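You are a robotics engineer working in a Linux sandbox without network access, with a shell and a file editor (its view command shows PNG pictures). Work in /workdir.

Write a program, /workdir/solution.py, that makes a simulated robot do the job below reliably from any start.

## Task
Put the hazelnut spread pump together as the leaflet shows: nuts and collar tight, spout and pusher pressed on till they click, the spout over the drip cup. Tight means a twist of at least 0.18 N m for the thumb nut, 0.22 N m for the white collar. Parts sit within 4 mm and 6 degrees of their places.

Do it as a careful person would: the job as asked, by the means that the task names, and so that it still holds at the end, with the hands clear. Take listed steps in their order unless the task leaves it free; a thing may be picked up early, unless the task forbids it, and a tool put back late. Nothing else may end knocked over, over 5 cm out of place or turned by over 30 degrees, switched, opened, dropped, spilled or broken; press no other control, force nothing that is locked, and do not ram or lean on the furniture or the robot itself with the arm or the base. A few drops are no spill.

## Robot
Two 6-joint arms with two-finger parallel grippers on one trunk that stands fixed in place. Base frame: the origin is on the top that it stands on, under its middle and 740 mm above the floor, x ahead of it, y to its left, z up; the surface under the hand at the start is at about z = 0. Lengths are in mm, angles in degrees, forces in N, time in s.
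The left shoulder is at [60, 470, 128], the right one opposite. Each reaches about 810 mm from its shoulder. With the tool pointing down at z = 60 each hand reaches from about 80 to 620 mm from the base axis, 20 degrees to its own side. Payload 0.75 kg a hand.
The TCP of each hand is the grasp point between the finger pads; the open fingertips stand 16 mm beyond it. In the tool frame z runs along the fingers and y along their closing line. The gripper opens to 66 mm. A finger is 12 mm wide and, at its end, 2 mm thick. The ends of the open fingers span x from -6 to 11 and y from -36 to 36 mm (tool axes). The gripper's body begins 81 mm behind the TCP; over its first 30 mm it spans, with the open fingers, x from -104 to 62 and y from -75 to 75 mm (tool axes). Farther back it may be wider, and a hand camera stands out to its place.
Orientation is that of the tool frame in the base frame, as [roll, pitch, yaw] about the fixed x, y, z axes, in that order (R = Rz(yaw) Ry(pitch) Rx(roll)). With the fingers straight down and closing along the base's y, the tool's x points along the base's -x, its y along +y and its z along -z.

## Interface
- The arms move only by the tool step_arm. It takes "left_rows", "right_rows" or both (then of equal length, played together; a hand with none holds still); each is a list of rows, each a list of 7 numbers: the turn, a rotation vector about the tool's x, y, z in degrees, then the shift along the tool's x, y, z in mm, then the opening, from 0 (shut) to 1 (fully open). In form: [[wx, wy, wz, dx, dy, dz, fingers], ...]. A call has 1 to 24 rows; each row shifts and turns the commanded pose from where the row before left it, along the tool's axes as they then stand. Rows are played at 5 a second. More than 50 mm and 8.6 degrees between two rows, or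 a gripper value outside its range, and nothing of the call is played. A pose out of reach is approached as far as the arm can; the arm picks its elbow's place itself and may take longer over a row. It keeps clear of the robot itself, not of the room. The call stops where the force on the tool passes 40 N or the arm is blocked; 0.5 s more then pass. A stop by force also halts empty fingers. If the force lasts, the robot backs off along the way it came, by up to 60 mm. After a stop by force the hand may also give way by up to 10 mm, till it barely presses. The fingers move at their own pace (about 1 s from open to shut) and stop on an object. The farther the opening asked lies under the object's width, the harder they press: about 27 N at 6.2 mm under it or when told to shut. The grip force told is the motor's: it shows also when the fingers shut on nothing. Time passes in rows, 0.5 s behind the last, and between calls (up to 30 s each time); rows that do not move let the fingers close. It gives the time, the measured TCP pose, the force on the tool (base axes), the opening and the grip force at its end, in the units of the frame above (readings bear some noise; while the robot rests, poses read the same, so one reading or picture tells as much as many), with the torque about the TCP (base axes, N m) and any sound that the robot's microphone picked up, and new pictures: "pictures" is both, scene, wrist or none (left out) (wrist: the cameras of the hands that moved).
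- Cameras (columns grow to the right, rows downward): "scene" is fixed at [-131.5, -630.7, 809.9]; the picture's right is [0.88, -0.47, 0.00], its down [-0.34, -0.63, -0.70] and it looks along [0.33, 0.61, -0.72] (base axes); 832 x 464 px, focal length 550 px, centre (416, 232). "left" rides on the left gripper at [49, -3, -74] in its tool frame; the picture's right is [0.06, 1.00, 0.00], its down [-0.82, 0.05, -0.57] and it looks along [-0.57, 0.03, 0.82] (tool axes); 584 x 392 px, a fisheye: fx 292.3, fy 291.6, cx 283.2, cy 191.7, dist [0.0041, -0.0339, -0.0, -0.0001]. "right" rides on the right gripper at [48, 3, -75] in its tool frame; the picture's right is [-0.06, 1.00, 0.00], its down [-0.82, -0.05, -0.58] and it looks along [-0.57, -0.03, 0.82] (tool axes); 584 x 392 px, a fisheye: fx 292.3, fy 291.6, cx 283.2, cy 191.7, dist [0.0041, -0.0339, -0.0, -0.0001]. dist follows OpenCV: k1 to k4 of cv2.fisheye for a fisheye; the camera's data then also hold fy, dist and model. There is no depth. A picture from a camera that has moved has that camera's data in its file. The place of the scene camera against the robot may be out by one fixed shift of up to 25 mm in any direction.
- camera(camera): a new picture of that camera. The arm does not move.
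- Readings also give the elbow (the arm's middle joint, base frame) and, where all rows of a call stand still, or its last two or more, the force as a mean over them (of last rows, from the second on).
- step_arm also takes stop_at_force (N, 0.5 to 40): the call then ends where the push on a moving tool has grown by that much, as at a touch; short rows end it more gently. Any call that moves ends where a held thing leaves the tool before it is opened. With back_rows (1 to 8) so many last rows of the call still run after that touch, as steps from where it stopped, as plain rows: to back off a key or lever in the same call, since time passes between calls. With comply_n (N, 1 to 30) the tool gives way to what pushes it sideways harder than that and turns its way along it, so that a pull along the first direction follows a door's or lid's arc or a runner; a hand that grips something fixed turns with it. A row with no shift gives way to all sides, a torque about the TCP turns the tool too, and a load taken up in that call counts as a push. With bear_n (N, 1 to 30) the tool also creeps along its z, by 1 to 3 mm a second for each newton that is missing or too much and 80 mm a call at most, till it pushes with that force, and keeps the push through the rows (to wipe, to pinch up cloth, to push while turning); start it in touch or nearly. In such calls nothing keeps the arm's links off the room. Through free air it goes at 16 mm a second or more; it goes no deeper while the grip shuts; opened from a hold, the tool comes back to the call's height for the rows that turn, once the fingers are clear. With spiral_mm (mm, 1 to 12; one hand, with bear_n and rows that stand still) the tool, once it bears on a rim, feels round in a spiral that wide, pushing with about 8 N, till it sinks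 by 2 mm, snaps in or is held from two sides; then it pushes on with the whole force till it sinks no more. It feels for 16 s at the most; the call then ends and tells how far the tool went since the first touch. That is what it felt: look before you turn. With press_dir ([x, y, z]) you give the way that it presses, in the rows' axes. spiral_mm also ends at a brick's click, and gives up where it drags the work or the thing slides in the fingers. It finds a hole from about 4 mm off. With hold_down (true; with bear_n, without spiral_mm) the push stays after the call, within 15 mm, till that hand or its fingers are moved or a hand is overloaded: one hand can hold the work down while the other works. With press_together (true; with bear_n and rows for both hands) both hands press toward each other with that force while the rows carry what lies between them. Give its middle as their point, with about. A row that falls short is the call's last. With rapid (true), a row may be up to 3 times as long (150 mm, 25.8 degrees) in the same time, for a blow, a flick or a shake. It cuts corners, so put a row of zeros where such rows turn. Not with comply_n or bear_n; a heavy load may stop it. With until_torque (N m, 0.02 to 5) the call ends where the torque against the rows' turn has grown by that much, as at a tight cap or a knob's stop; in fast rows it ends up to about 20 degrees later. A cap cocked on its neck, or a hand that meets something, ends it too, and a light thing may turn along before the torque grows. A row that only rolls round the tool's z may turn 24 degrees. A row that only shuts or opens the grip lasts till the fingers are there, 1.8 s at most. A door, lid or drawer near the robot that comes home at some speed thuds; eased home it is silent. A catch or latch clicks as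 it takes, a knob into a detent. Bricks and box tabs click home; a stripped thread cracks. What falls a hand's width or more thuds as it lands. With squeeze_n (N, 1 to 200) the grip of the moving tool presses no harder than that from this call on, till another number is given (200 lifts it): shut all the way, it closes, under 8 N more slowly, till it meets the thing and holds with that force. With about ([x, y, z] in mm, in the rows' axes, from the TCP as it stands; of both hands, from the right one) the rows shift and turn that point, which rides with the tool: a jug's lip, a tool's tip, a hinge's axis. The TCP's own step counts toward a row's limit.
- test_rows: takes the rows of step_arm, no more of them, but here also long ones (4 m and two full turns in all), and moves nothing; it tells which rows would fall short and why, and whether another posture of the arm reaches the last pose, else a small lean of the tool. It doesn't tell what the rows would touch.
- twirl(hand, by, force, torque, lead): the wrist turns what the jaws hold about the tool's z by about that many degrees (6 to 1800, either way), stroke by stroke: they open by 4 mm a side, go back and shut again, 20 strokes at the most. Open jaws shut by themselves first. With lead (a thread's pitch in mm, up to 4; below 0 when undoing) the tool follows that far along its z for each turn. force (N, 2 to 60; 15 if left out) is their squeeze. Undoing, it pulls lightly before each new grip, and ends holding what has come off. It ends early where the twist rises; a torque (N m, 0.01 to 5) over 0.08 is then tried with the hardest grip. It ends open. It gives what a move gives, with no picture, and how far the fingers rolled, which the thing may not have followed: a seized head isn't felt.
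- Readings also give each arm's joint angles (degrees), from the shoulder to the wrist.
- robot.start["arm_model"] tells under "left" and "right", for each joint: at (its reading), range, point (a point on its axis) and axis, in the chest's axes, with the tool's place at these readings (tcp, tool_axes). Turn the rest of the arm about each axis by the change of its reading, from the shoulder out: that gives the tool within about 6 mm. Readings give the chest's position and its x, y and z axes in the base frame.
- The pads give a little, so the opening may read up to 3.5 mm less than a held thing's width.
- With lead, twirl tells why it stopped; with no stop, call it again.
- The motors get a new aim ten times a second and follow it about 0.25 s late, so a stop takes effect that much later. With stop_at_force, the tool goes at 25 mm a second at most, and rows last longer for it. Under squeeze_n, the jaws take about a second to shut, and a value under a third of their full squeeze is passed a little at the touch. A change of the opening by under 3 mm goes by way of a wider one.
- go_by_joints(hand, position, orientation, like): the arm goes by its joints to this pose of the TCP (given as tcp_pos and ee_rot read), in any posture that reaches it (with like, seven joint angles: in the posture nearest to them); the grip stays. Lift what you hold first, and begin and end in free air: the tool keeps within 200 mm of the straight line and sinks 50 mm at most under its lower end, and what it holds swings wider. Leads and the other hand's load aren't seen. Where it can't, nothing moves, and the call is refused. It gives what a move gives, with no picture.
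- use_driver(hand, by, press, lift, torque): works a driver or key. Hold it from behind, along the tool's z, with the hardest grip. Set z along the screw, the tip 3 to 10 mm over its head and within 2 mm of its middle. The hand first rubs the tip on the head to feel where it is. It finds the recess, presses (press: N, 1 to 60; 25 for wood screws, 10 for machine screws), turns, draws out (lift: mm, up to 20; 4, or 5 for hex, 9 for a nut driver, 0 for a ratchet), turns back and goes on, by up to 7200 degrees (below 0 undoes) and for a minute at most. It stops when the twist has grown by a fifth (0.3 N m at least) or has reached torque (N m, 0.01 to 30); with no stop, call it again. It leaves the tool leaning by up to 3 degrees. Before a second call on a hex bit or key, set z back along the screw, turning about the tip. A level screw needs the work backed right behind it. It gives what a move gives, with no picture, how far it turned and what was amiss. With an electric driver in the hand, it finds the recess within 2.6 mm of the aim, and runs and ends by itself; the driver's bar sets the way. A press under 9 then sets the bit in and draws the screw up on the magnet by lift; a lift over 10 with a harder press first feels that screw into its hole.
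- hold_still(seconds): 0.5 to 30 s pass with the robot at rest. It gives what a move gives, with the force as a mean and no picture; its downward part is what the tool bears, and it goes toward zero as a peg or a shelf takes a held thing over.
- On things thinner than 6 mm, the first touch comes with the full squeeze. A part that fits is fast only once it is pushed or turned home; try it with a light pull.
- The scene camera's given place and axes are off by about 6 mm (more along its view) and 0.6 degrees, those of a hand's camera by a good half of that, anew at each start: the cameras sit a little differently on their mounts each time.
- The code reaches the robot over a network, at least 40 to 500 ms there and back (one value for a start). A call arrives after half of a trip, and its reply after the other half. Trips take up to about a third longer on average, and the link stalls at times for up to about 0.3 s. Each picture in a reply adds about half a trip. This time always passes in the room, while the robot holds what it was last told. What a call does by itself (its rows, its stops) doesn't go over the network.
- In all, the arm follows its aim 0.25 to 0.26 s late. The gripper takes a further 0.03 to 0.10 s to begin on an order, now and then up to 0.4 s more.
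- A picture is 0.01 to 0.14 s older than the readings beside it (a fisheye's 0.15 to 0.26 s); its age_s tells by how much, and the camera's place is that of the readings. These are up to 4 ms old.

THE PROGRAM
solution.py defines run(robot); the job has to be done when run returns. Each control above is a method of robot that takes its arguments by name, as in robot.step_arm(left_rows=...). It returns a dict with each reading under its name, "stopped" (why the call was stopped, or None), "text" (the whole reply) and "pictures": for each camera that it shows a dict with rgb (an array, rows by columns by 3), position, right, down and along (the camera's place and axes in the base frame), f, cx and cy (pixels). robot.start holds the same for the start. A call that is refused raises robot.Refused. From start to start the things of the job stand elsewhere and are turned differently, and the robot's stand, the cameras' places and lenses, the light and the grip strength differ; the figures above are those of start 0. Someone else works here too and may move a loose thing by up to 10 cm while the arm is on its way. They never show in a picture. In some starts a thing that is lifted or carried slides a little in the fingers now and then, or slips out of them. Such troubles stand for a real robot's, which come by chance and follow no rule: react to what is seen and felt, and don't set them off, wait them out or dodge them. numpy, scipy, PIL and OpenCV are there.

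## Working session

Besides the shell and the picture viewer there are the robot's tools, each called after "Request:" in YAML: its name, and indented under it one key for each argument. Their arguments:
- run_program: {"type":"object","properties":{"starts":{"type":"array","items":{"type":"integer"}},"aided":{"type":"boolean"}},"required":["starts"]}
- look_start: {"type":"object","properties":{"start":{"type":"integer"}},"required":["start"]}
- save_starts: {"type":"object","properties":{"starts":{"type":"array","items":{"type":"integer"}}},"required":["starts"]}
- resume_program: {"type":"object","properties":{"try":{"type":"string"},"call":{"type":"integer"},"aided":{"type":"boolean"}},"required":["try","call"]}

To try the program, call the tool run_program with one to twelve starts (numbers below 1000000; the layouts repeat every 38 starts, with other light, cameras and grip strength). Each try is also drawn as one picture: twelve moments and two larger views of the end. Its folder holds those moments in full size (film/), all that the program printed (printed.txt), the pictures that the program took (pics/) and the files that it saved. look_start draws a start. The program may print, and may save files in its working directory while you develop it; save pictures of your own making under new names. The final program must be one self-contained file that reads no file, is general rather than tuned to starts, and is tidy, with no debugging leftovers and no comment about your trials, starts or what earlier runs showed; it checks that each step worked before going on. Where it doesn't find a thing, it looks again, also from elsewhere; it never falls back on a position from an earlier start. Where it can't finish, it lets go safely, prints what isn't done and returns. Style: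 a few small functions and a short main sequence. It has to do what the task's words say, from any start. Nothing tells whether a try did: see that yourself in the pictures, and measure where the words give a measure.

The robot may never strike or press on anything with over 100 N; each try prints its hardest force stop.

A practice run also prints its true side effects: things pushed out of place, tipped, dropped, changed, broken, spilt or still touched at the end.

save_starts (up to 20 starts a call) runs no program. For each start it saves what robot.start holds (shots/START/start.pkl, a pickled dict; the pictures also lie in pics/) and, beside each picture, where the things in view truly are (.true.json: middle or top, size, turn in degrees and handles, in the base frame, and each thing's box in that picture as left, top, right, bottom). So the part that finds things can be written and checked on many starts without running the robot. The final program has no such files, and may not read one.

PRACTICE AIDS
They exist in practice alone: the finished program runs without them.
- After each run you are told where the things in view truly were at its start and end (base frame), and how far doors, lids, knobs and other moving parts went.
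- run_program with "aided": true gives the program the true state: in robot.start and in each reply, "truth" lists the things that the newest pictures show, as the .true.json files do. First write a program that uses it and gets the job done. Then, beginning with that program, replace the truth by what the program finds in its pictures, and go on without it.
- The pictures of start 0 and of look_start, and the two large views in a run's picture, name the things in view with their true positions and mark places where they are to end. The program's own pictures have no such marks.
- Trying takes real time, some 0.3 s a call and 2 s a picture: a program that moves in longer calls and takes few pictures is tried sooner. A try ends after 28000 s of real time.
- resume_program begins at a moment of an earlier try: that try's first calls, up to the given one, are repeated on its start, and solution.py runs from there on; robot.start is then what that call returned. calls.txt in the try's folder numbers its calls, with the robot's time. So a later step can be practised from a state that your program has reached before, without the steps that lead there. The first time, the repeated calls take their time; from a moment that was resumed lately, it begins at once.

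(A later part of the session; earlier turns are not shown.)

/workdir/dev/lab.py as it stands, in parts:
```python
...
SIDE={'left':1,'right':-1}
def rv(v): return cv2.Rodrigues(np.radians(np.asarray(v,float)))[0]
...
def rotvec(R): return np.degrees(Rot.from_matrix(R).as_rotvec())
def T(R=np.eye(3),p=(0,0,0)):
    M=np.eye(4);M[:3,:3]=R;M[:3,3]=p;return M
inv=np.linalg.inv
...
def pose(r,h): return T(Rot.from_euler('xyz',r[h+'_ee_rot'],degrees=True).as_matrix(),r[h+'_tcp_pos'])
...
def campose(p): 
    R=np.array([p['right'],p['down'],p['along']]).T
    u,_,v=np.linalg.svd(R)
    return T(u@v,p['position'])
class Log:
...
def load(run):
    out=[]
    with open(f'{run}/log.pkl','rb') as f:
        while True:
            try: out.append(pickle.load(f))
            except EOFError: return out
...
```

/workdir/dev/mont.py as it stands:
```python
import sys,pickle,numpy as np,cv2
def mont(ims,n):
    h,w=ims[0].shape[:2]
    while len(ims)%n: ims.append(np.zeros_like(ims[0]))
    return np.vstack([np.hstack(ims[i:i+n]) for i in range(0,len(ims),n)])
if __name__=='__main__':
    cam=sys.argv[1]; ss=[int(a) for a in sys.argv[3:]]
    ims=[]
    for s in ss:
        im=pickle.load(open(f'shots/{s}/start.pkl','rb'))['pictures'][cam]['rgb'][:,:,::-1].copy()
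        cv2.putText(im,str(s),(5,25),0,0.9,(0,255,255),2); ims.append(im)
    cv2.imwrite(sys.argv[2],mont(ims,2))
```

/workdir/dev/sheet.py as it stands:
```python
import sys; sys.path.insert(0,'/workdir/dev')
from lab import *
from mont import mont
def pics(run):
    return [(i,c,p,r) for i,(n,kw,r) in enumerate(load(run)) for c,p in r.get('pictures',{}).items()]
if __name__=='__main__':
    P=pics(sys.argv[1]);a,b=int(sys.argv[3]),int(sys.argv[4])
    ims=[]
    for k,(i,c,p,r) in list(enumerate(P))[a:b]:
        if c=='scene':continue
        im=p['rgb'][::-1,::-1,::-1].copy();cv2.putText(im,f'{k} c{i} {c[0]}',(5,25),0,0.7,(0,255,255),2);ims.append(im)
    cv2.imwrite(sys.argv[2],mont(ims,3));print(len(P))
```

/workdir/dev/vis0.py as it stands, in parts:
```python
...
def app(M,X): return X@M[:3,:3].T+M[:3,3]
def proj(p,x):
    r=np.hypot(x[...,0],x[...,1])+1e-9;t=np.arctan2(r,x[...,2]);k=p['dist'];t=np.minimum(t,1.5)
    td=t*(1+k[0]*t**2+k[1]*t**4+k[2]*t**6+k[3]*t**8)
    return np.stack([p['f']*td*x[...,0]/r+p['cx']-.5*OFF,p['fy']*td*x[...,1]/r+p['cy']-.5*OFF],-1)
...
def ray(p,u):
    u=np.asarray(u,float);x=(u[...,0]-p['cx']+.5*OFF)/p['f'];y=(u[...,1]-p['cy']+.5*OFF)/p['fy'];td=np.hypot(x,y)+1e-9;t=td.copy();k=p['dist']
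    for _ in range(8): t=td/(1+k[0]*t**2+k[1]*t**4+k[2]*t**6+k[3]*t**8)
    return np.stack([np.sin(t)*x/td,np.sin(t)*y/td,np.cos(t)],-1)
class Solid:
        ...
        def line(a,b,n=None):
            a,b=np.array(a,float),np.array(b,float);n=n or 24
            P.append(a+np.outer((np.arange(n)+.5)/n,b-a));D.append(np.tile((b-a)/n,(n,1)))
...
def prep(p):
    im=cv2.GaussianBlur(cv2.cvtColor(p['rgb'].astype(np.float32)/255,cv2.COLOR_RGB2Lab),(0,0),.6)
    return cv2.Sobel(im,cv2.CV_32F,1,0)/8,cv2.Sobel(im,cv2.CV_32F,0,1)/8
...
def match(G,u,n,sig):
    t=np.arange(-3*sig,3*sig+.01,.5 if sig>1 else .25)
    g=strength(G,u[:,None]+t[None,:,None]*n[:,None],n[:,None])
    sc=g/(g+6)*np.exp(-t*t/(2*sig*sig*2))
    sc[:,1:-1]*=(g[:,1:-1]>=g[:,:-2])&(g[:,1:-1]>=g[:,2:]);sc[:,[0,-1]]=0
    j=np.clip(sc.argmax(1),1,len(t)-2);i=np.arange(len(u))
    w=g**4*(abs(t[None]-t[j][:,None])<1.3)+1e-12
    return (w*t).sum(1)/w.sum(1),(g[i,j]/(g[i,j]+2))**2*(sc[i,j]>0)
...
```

View /workdir/pics/a.png

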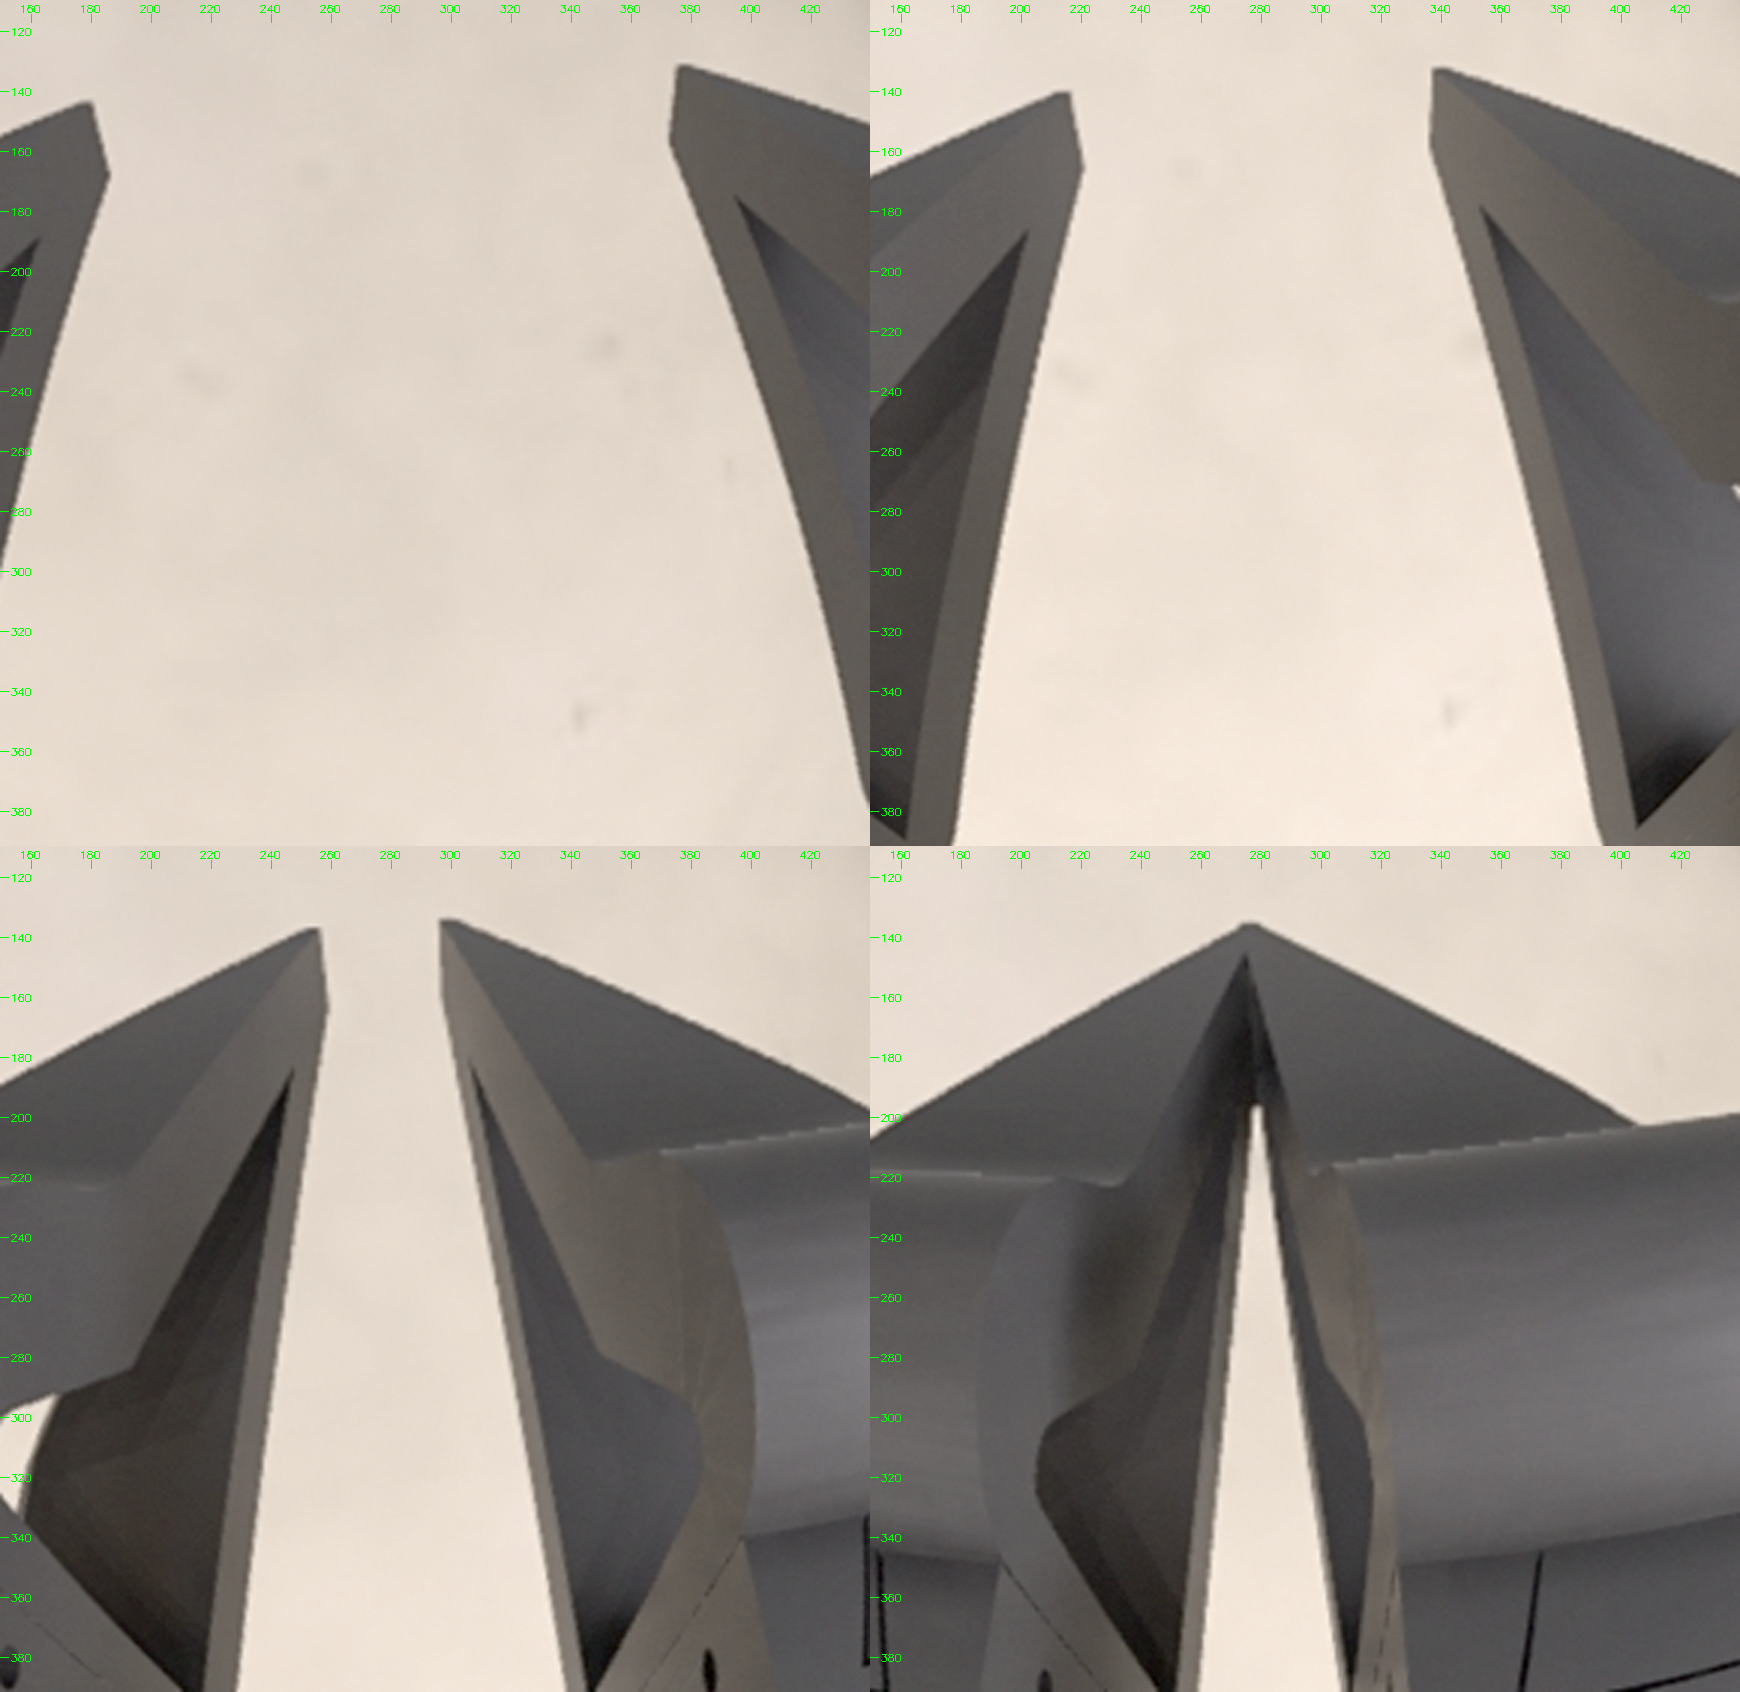

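```bash
cd /workdir/dev; cat > fing.py <<'E'
from vis0 import *
from sheet import pics
np.set_printoptions(precision=2,suppress=True,linewidth=220)
P=pics('../runs/006_start0')[3:9]
def pts(m,gap):
    ax,ay,az,bx,cx,cy,oy,dx,dy=m;X=[];D=[]
    for s in (1,-1):
        for a,b,n in (((ax,ay,az),(bx,ay,az),8),((bx,ay,az),(cx,cy,-30),30),((ax,oy,az),(dx,dy,-15),30)):
            a,b=[(np.array(v)+(0,gap/2,0))*(1,s,1) for v in (a,b)]
            X.append(a+np.outer(np.linspace(.1,.9,n),b-a));D.append(np.tile((b-a)/n,(n,1)))
    return np.vstack(X),np.vstack(D)
def mount(r,h,p): return inv(pose(r,h))@campose(p)
i,c,p,r=P[0];C=mount(r,c,p)
# first guess from picked corners
obs=[(66,(180,143.5),(186,167.5),(375.5,131.5),(373,156.5)),(40,(216.5,140),(221,165),(337.5,132.5),(336.3,158)),(13.2,(256,137),(259,163),(296.5,134),(296.5,160))]
def res(x):
    Ci=inv(T(p=(0,x[4],0))@C);o=[]
    for g,*u in obs:
        X=np.array([(x[0],-g/2-x[1],x[2]),(x[3],-g/2-x[1],x[2]),(x[0],g/2+x[1],x[2]),(x[3],g/2+x[1],x[2])]);o.append(proj(p,app(Ci,X))-u)
    return np.ravel(o)
s=least_squares(res,[5,0,16,-5,0]);print(s.x,abs(s.fun).max())
x=s.x;C1=T(p=(0,x[4],0))@C
def lineres(y,items,a0,z):
    o=[]
    for g,sg,u in items:
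        a=np.array([a0[0],sg*(g/2+a0[1]),a0[2]])-C1[:3,3];b=np.array([y[0],sg*(g/2+y[1]),z])-C1[:3,3];n=np.cross(a,b);o.append(n@(C1[:3,:3]@ray(p,u))/np.linalg.norm(n)*292)
    return o
s1=least_squares(lineres,[-20,4],args=([(40,-1,(177,391)),(40,1,(390,370)),(13.2,-1,(228.5,391)),(13.2,1,(342,391)),(66,-1,(150,298)),(66,1,(438,370))],(x[3],x[1],x[2]),-30));print(s1.x,s1.fun)
s2=least_squares(lineres,[20,14],args=([(40,-1,(150,168)),(40,1,(439,168.5)),(13.2,-1,(150,189)),(13.2,1,(439,197)),(0,-1,(150,207)),(0,1,(405,202))],(x[0],x[1]+1,x[2]),-15));print(s2.x,s2.fun)
m=np.r_[x[0],x[1],x[2],x[3],s1.x,x[1]+1,s2.x]
def refine(m,C,items,free,sigs):
    x=np.r_[m,np.zeros(6)]
    f=lambda x:T(rv(x[9:12]),x[12:15])
    for sig in sigs:
        Z=[]
        for p,G,g in items:
            X,D=pts(x[:9],g);Ci=inv(C@f(x));u=proj(p,app(Ci,X));t=proj(p,app(Ci,X+D*.01))-u;n=np.c_[-t[:,1],t[:,0]]/np.linalg.norm(t,axis=1)[:,None]
            d,q=match(G,u,n,sig);q*=(u[:,1]<388);Z.append((u+d[:,None]*n,n,np.sqrt(q)))
        def res(y):
            z=x.copy();z[free]=y;Ci=inv(C@f(z))
            return np.r_[np.concatenate([((proj(p,app(Ci,pts(z[:9],g)[0]))-u)*n).sum(1)*q for (p,G,g),(u,n,q) in zip(items,Z)]),z[9:12]*.6,z[12:]*.03]
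        s=least_squares(res,x[free],loss='cauchy',f_scale=.3*sig);x[free]=s.x
    return x[:9],C@f(x),np.median(abs(s.fun)),np.sqrt(np.diag(inv(s.jac.T@s.jac)))*.3
items=[(p,prep(p),r['right_finger_gap']) for i,c,p,r in P]
m,C2,e,sd=refine(m,C1,items,np.arange(15),(3,2,1,1));print(m,C2[:3,3],rotvec(C2[:3,:3].T@C[:3,:3]),e)
for h in SIDE:
    O=[]
    for st in range(0,24):
        r=pickle.load(open(f'../shots/{st}/start.pkl','rb'));p=r['pictures'][h];C=mount(r,h,p)
        _,C3,e,sd=refine(m,C,[(p,prep(p),r[h+'_finger_gap'])],np.arange(9,15),(12,8,5,3,2,1,1));O.append(np.r_[C3[:3,3]-C[:3,3],rotvec(C3[:3,:3]@C[:3,:3].T),e])
        if st<8: print(h,st,O[-1],sd)
    print(np.median(O,0),np.std(O,0))
E
python3 fing.py
```

```text
[ 9.19 -0.12 11.66 -0.39  1.7 ] 0.8125672353864957
[-17.17   4.78] [-0.53 -0.38 -2.52 -1.37 -0.56 -1.74]
[14.8  11.88] [-0.18 -0.72  0.09 -1.65 -2.16  0.11]
[  9.09  -0.11  12.4   -0.87 -16.11   4.15   1.28  14.44  13.62] [ 47.55   4.81 -74.7 ] [ 0.05  0.1  -0.32] 0.12124080348840435
left 0 [ 7.48 13.43  2.66  4.92 -7.12  2.68  0.1 ] [0.19 0.29 0.09 0.51 0.3  0.25]
left 1 [ 3.82 -2.21 -3.09 -0.46 -0.08 -0.18  0.07] [0.15 0.16 0.04 0.29 0.23 0.08]
left 2 [-0.95  5.6  -1.51 -0.38  0.3  -0.38  0.07] [0.12 0.13 0.03 0.23 0.18 0.07]
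left 3 [ 1.44  4.98 -4.88 -0.28 -0.08 -0.15  0.07] [0.13 0.14 0.03 0.25 0.2  0.08]
left 4 [ 3.75  5.27 -5.09 -0.36 -0.18 -0.57  0.08] [0.13 0.14 0.04 0.25 0.2  0.09]
left 5 [ 6.67 -0.58 -9.27 -0.28  0.15 -0.22  0.05] [0.14 0.14 0.03 0.28 0.23 0.08]
left 6 [ 1.94 -1.84 -3.37 -0.15  0.44 -0.29  0.1 ] [0.15 0.15 0.04 0.27 0.24 0.08]
left 7 [-2.63  1.92 -1.37  0.15 -0.13 -0.23  0.06] [0.11 0.11 0.03 0.19 0.17 0.07]
[ 1.51 -0.72 -3.23 -0.28 -0.14 -0.28  0.07] [2.85 4.6  4.06 1.22 1.43 1.37 0.02]
right 0 [ 0.01  1.88  0.51 -0.06 -0.26  0.28  0.06] [0.12 0.12 0.03 0.2  0.19 0.07]
right 1 [ 0.7  -6.35  1.48 -1.41 -0.34 -3.54  0.05] [0.15 0.19 0.09 0.34 0.25 0.14]
right 2 [-3.9  -3.89  5.09 -0.96 -0.5  -3.23  0.09] [0.15 0.18 0.08 0.31 0.25 0.13]
right 3 [ 1.59  5.55 -5.11  0.31 -0.29 -0.27  0.08] [0.15 0.13 0.04 0.24 0.24 0.09]
right 4 [ 3.27  1.85 -5.87  0.2   0.03  0.32  0.08] [0.13 0.13 0.03 0.25 0.21 0.08]
right 5 [  5.26   1.69 -12.07   0.21  -0.28  -0.07   0.06] [0.14 0.14 0.04 0.26 0.24 0.09]
right 6 [-0.87  1.91 -1.21 -0.09 -0.17  0.29  0.06] [0.13 0.14 0.03 0.24 0.19 0.07]
right 7 [-0.62 -5.68  2.85 -2.04 -0.66 -4.1   0.07] [0.16 0.19 0.09 0.34 0.25 0.14]
[ 1.42 -0.87 -1.54 -0.04 -0.2  -0.03  0.07] [2.76 5.08 4.25 0.95 0.31 2.35 0.02]
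```

```bash
cd /workdir/dev; python3 - <<'E'
from vis0 import *
def sc(s): return pickle.load(open(f'../shots/{s}/start.pkl','rb'))['pictures']['scene']
def ray_(p,u): d=p['along']+p['right']*(u[0]-p['cx'])/p['f']+p['down']*(u[1]-p['cy'])/p['f'];return p['position'],d/np.linalg.norm(d)
def tri(*obs):
    A=np.zeros((3,3));b=np.zeros(3)
    for s,u in obs:
        o,d=ray_(sc(s),u);M=np.eye(3)-np.outer(d,d);A+=M;b+=M@o
    return np.linalg.solve(A,b)
print('head',tri((3,(220,320)),(33,(630,252)),(37,(698,372)),(23,(240,130))))
print('knee',tri((19,(197,103)),(23,(225,180)),(3,(225,358)),(37,(690,420))))
print('foot',tri((19,(322,280)),(23,(330,285)),(3,(340,342))))
from mont import mont
ims=[]
for s in (3,14,4,27,20,17):
    p=sc(s);x,y=np.meshgrid(np.arange(900,-200,-2.),np.arange(900,-800,-2.),indexing='ij')
    X=np.stack([x,y,0*x],-1)-p['position'];z=X@p['along']
    im=cv2.remap(p['rgb'][...,::-1].copy(),(X@p['right']/z*p['f']+p['cx']).astype('f'),(X@p['down']/z*p['f']+p['cy']).astype('f'),1)
    for v in range(-700,900,100): cv2.putText(im,str(v),((900-v)//2-12,12),0,.35,(0,255,255));cv2.line(im,((900-v)//2,15),((900-v)//2,550),(0,90,90))
    for v in range(-100,900,100): cv2.putText(im,str(v),(2,(900-v)//2),0,.35,(0,255,255));cv2.line(im,(25,(900-v)//2),(850,(900-v)//2),(0,90,90))
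    cv2.putText(im,str(s),(30,50),0,1,(0,0,255),2);ims.append(im)
cv2.imwrite('../pics/a.png',mont(ims,2))
E
```

```text
head [-118.9    6.1  695.5]
knee [-160.2    8.3  585.8]
foot [  2.6   4.9 107. ]
```

View /workdir/pics/a.png

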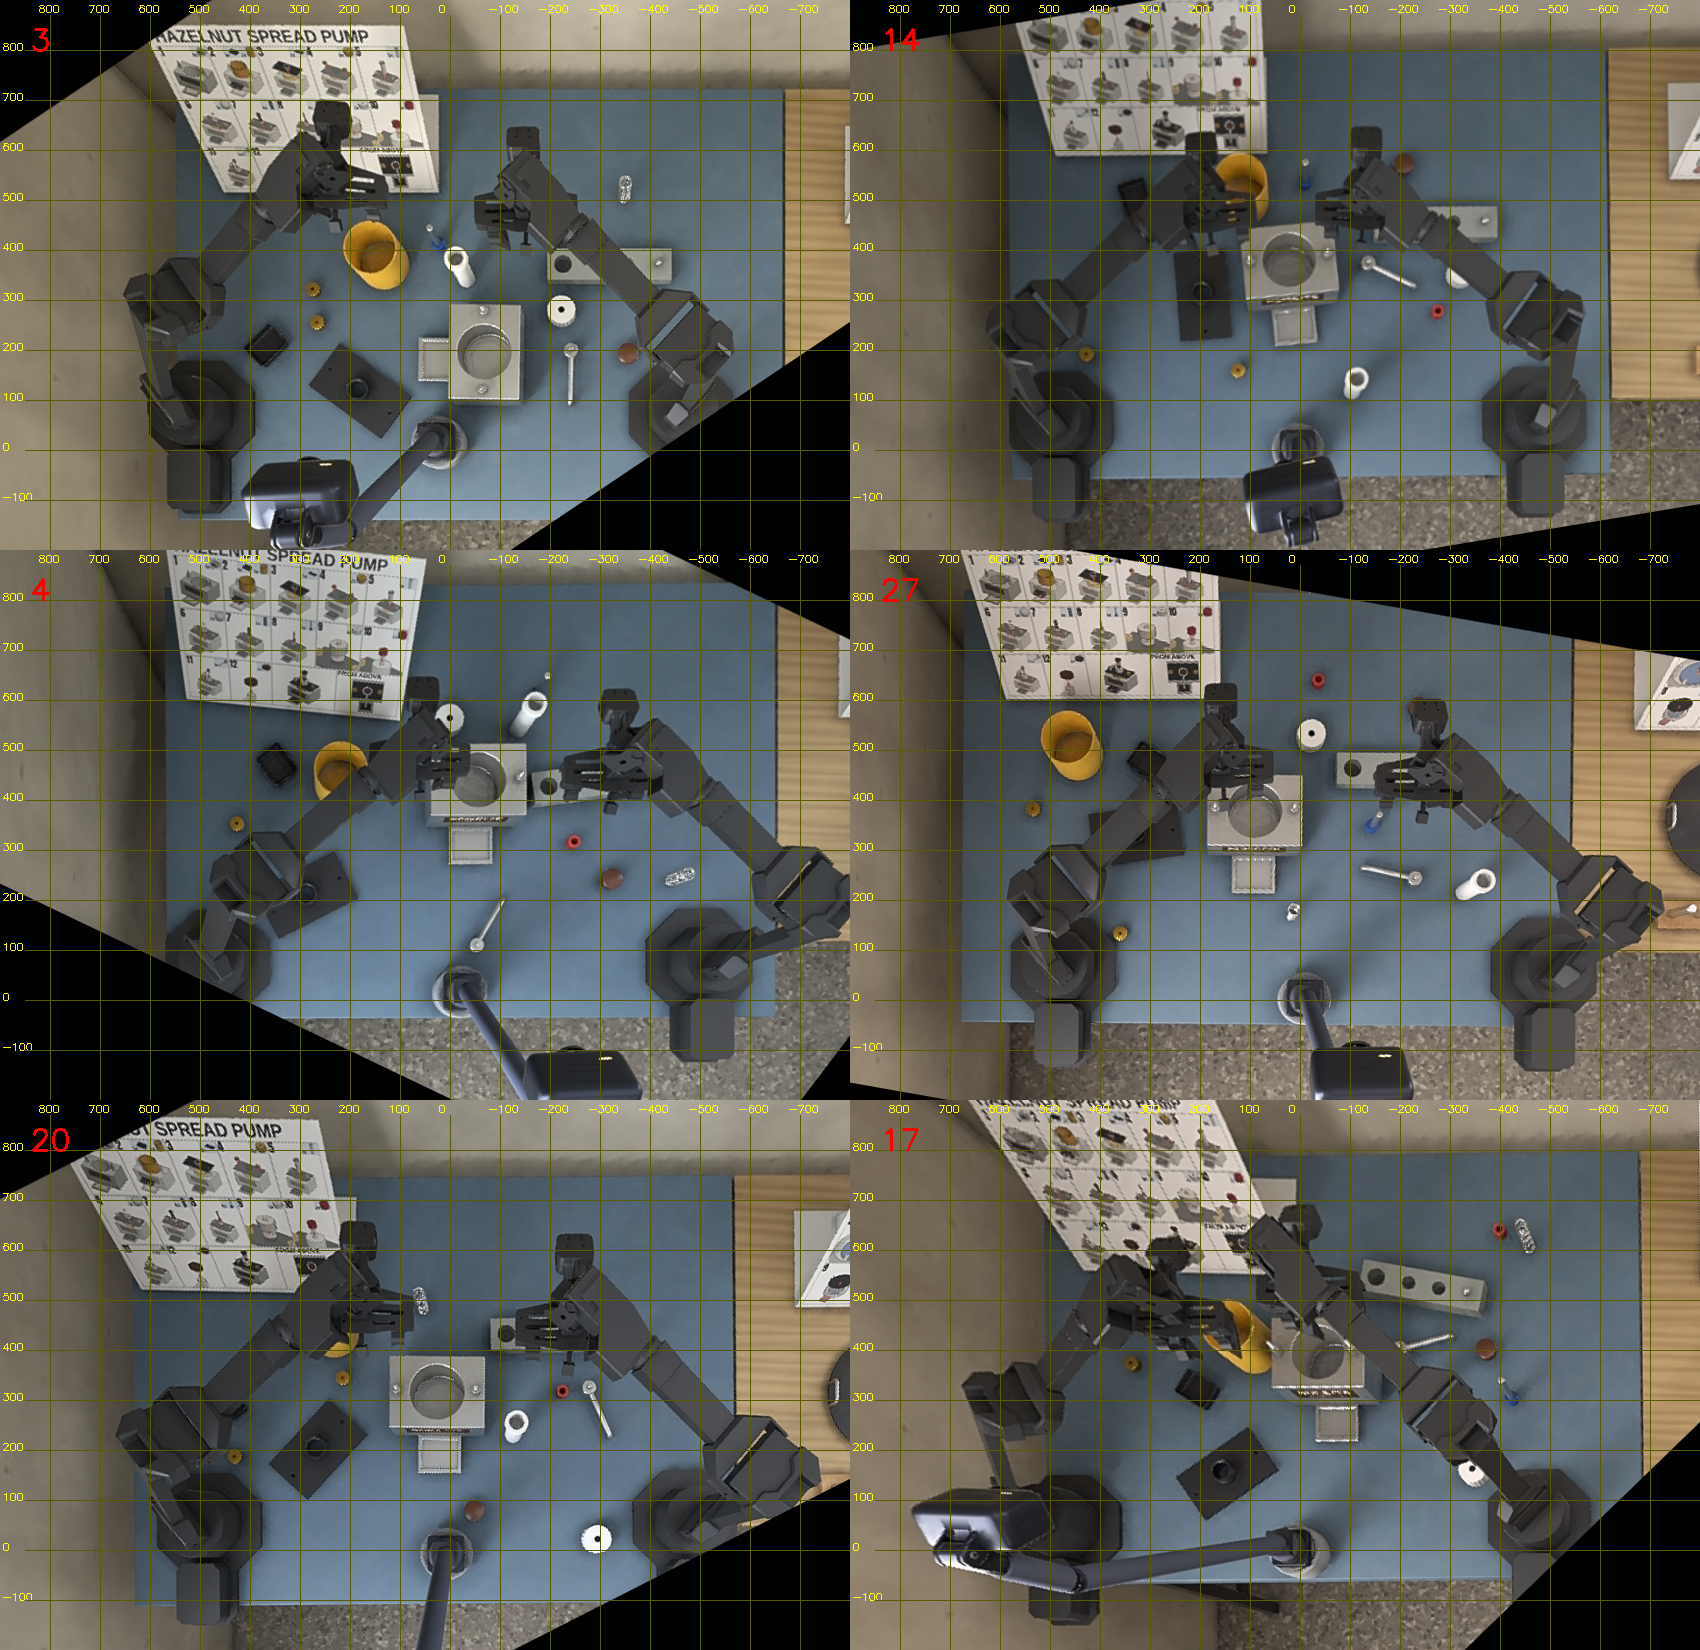

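```bash
cd /workdir; ls; ls dev runs; cat dev/lab.py; cat solution.py
```

```text
dev
pics
runs
shots
solution.py
start0
dev:
__pycache__
boxfit.py
bundle0.py
dim.json
drift.py
errfit.py
errfit2.py
fing.py
fit1.py
lab.py
layouts.py
mont.py
sheet.py
show1.py
truth.py
vis0.py

runs:
002_start1
004_start0
005_start0
006_start0
"""Scratch helpers for probes (not part of the final program)."""
import numpy as np, pickle, cv2, time
from scipy.spatial.transform import Rotation as Rot
SIDE={'left':1,'right':-1}
def rv(v): return cv2.Rodrigues(np.radians(np.asarray(v,float)))[0]
def rx(a): return rv([a,0,0])
def ry(a): return rv([0,a,0])
def rz(a): return rv([0,0,a])
def rotvec(R): return np.degrees(Rot.from_matrix(R).as_rotvec())
def T(R=np.eye(3),p=(0,0,0)):
    M=np.eye(4);M[:3,:3]=R;M[:3,3]=p;return M
inv=np.linalg.inv
L1,L2,L3,BEND=305.94,300.,199.7,11.31
LIM=np.array([[-175,175],[-104,70],[2,178],[-175,175],[-105,126],[-175,175]],float)
def chain(h,q):
    s=SIDE[h];out=[]
    M=T(rz(-s*q[0]),(60,470*s,128));out.append(M)
    M=M@T(ry(q[1]));out.append(M)
    M=M@T(ry(q[2]),(60,0,300));out.append(M)
    M=M@T(rz(-s*q[3]));out.append(M)
    M=M@T(ry(q[4]),(0,0,L2));out.append(M)
    M=M@T(rz(-s*q[5]));out.append(M)
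    out.append(M@T(p=(0,0,L3)))
    return out
def fk(h,q): return chain(h,q)[-1]
def ik(h,M):
    s=SIDE[h];w=M[:3,3]-L3*M[:3,2]-(60,470*s,128)
    r=np.hypot(w[0],w[1]);d=np.linalg.norm(w)
    if d>L1+L2-.01 or d<20: return None
    az=np.degrees(np.arctan2(w[1],w[0]))
    a=np.degrees(np.arctan2(r,w[2])-np.arccos((L1**2+d*d-L2**2)/(2*L1*d)))
    e=180-np.degrees(np.arccos((L1**2+L2**2-d*d)/(2*L1*L2)))
    q1,q2=a-BEND,e+BEND
    W=(rz(az)@ry(q1+q2)).T@M[:3,:3]
    return np.array([-s*az,q1,q2,-s*np.degrees(np.arctan2(W[1,2],W[0,2])),np.degrees(np.arccos(W[2,2])),-s*np.degrees(np.arctan2(W[2,1],-W[2,0]))])
def ok(q): return q is not None and np.all(q>LIM[:,0]+1) and np.all(q<LIM[:,1]-1)
def tool(p,az,tilt,roll=0):
    """fingers lean by tilt toward azimuth az; camera behind."""
    return T(rz(az)@ry(180-tilt)@rz(roll),p)
def pose(r,h): return T(Rot.from_euler('xyz',r[h+'_ee_rot'],degrees=True).as_matrix(),r[h+'_tcp_pos'])
def joints(r,h): return np.delete(np.array(r[h+'_joint angles']),2)
def campose(p): 
    R=np.array([p['right'],p['down'],p['along']]).T
    u,_,v=np.linalg.svd(R)
    return T(u@v,p['position'])
class Log:
    def __init__(s,robot): s.robot=robot;s.start=robot.start;s.Refused=robot.Refused;s.f=open('log.pkl','wb');pickle.dump(('start',{},robot.start),s.f)
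    def __getattr__(s,n):
        def f(**kw):
            r=getattr(s.robot,n)(**kw);pickle.dump((n,kw,r),s.f);s.f.flush();return r
        return f
def load(run):
    out=[]
    with open(f'{run}/log.pkl','rb') as f:
        while True:
            try: out.append(pickle.load(f))
            except EOFError: return out
class Arm:
    def __init__(s,robot,h):
        s.robot=robot;s.h=h;s.r=robot.start;s.M=pose(s.r,h);s.g=1.;s.cam=inv(s.M)@campose(robot.start['pictures'][h]) if h in robot.start['pictures'] else None
    def play(s,Ms,still=2,pictures=None,**kw):
        rows=[]
        for M in Ms:
            D=inv(s.M)@M;rows.append([*map(float,rotvec(D[:3,:3])),*map(float,D[:3,3]),s.g]);s.M=M
        rows+=[[0,0,0,0,0,0,s.g]]*still
        while rows:
            k=dict(kw)
            if len(rows)<=24 and pictures: k['pictures']=pictures
            s.r=s.robot.step_arm(**{s.h+'_rows':rows[:24]},**k);rows=rows[24:]
            if s.r['stopped']: print('STOP',s.r['stopped']);break
        return s.r
    def line(s,M,step=40,**kw):
        v=rotvec(s.M[:3,:3].T@M[:3,:3]);d=M[:3,3]-s.M[:3,3]
        n=int(max(1,np.ceil(np.linalg.norm(d)/step),np.ceil(np.linalg.norm(v)/8)))
        return s.play([T(s.M[:3,:3]@rv(v*i/n),s.M[:3,3]+d*i/n) for i in range(1,n+1)],**kw)
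    def jgo(s,M,**kw):
        q0,q1=ik(s.h,s.M),ik(s.h,M)
        assert ok(q1),(q1,M)
        n=1
        while True:
            Ms=[fk(s.h,q0+(q1-q0)*i/n) for i in range(n+1)]
            if all(np.linalg.norm(a[:3,3]-b[:3,3])<45 and np.linalg.norm(rotvec(a[:3,:3].T@b[:3,:3]))<8.3 for a,b in zip(Ms,Ms[1:])):break
            n+=1
        return s.play(Ms[1:],**kw)
    def hop(s,M,z=230,**kw):
        def up(A):
            B=A.copy();B[2,3]=max(z,A[2,3])
            while not ok(ik(s.h,B)) and np.hypot(*(B[:2,3]-(60,470*SIDE[s.h])))>300: B[:2,3]+=.02*((60,470*SIDE[s.h])-B[:2,3])
            return B
        s.line(up(s.M),still=0);s.jgo(up(M),still=0);return s.line(M,**kw)
    def azim(s,p): return np.degrees(np.arctan2(p[1]-470*SIDE[s.h],p[0]-60))
    def view(s,p,az,tilt,dist,roll=0):
        M=tool((0,0,0),az,tilt,roll);C=M@s.cam
        M[:3,3]=np.array(p)-dist*C[:3,2]-C[:3,3];return M
import sys; sys.path.insert(0,'/workdir/dev')
from lab import *
np.set_printoptions(precision=2,suppress=True,linewidth=200)
def run(robot):
    robot=Log(robot)
    A={h:Arm(robot,h) for h in SIDE}
    L,R=A['left'],A['right']
    L.jgo(tool((300,330,330),-30,30));R.jgo(tool((450,-330,330),15,50))
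    for g in (1,.8,.6,.4,.2,0,1):
        R.g=g;R.play([],still=7,pictures='wrist');print(g,R.r['right_finger_gap'])
    # friction
    q0=ik('right',R.M)
    for j in range(6):
        out=[]
        for d in (0,3,3.3,3.6,3.3,3,2.5,2,1.5,1,.5,0,.5,1,1.5,2):
            q=q0.copy();q[j]+=d
            R.play([fk('right',q)],still=3);out.append((d,(ik('right',pose(R.r,'right'))-q0)[j]))
        print(j,' '.join(f'{a}:{b:.2f}' for a,b in out))
    # gripper seen from the other hand
    L.jgo(tool((330,60,230),-57,0))
    R.jgo(R.view((330,60,300),63,50,230),pictures='wrist')
    L.jgo(tool((330,60,230),-57,0,60));robot.camera(camera='right')
    L.jgo(tool((330,60,230),-57,0,-30));robot.camera(camera='right')
    L.jgo(tool((330,60,230),-57,0,-120));robot.camera(camera='right')
    L.jgo(tool((330,60,230),-57,0,150));robot.camera(camera='right')
    L.g=0;L.play([],still=7);robot.camera(camera='right')
```

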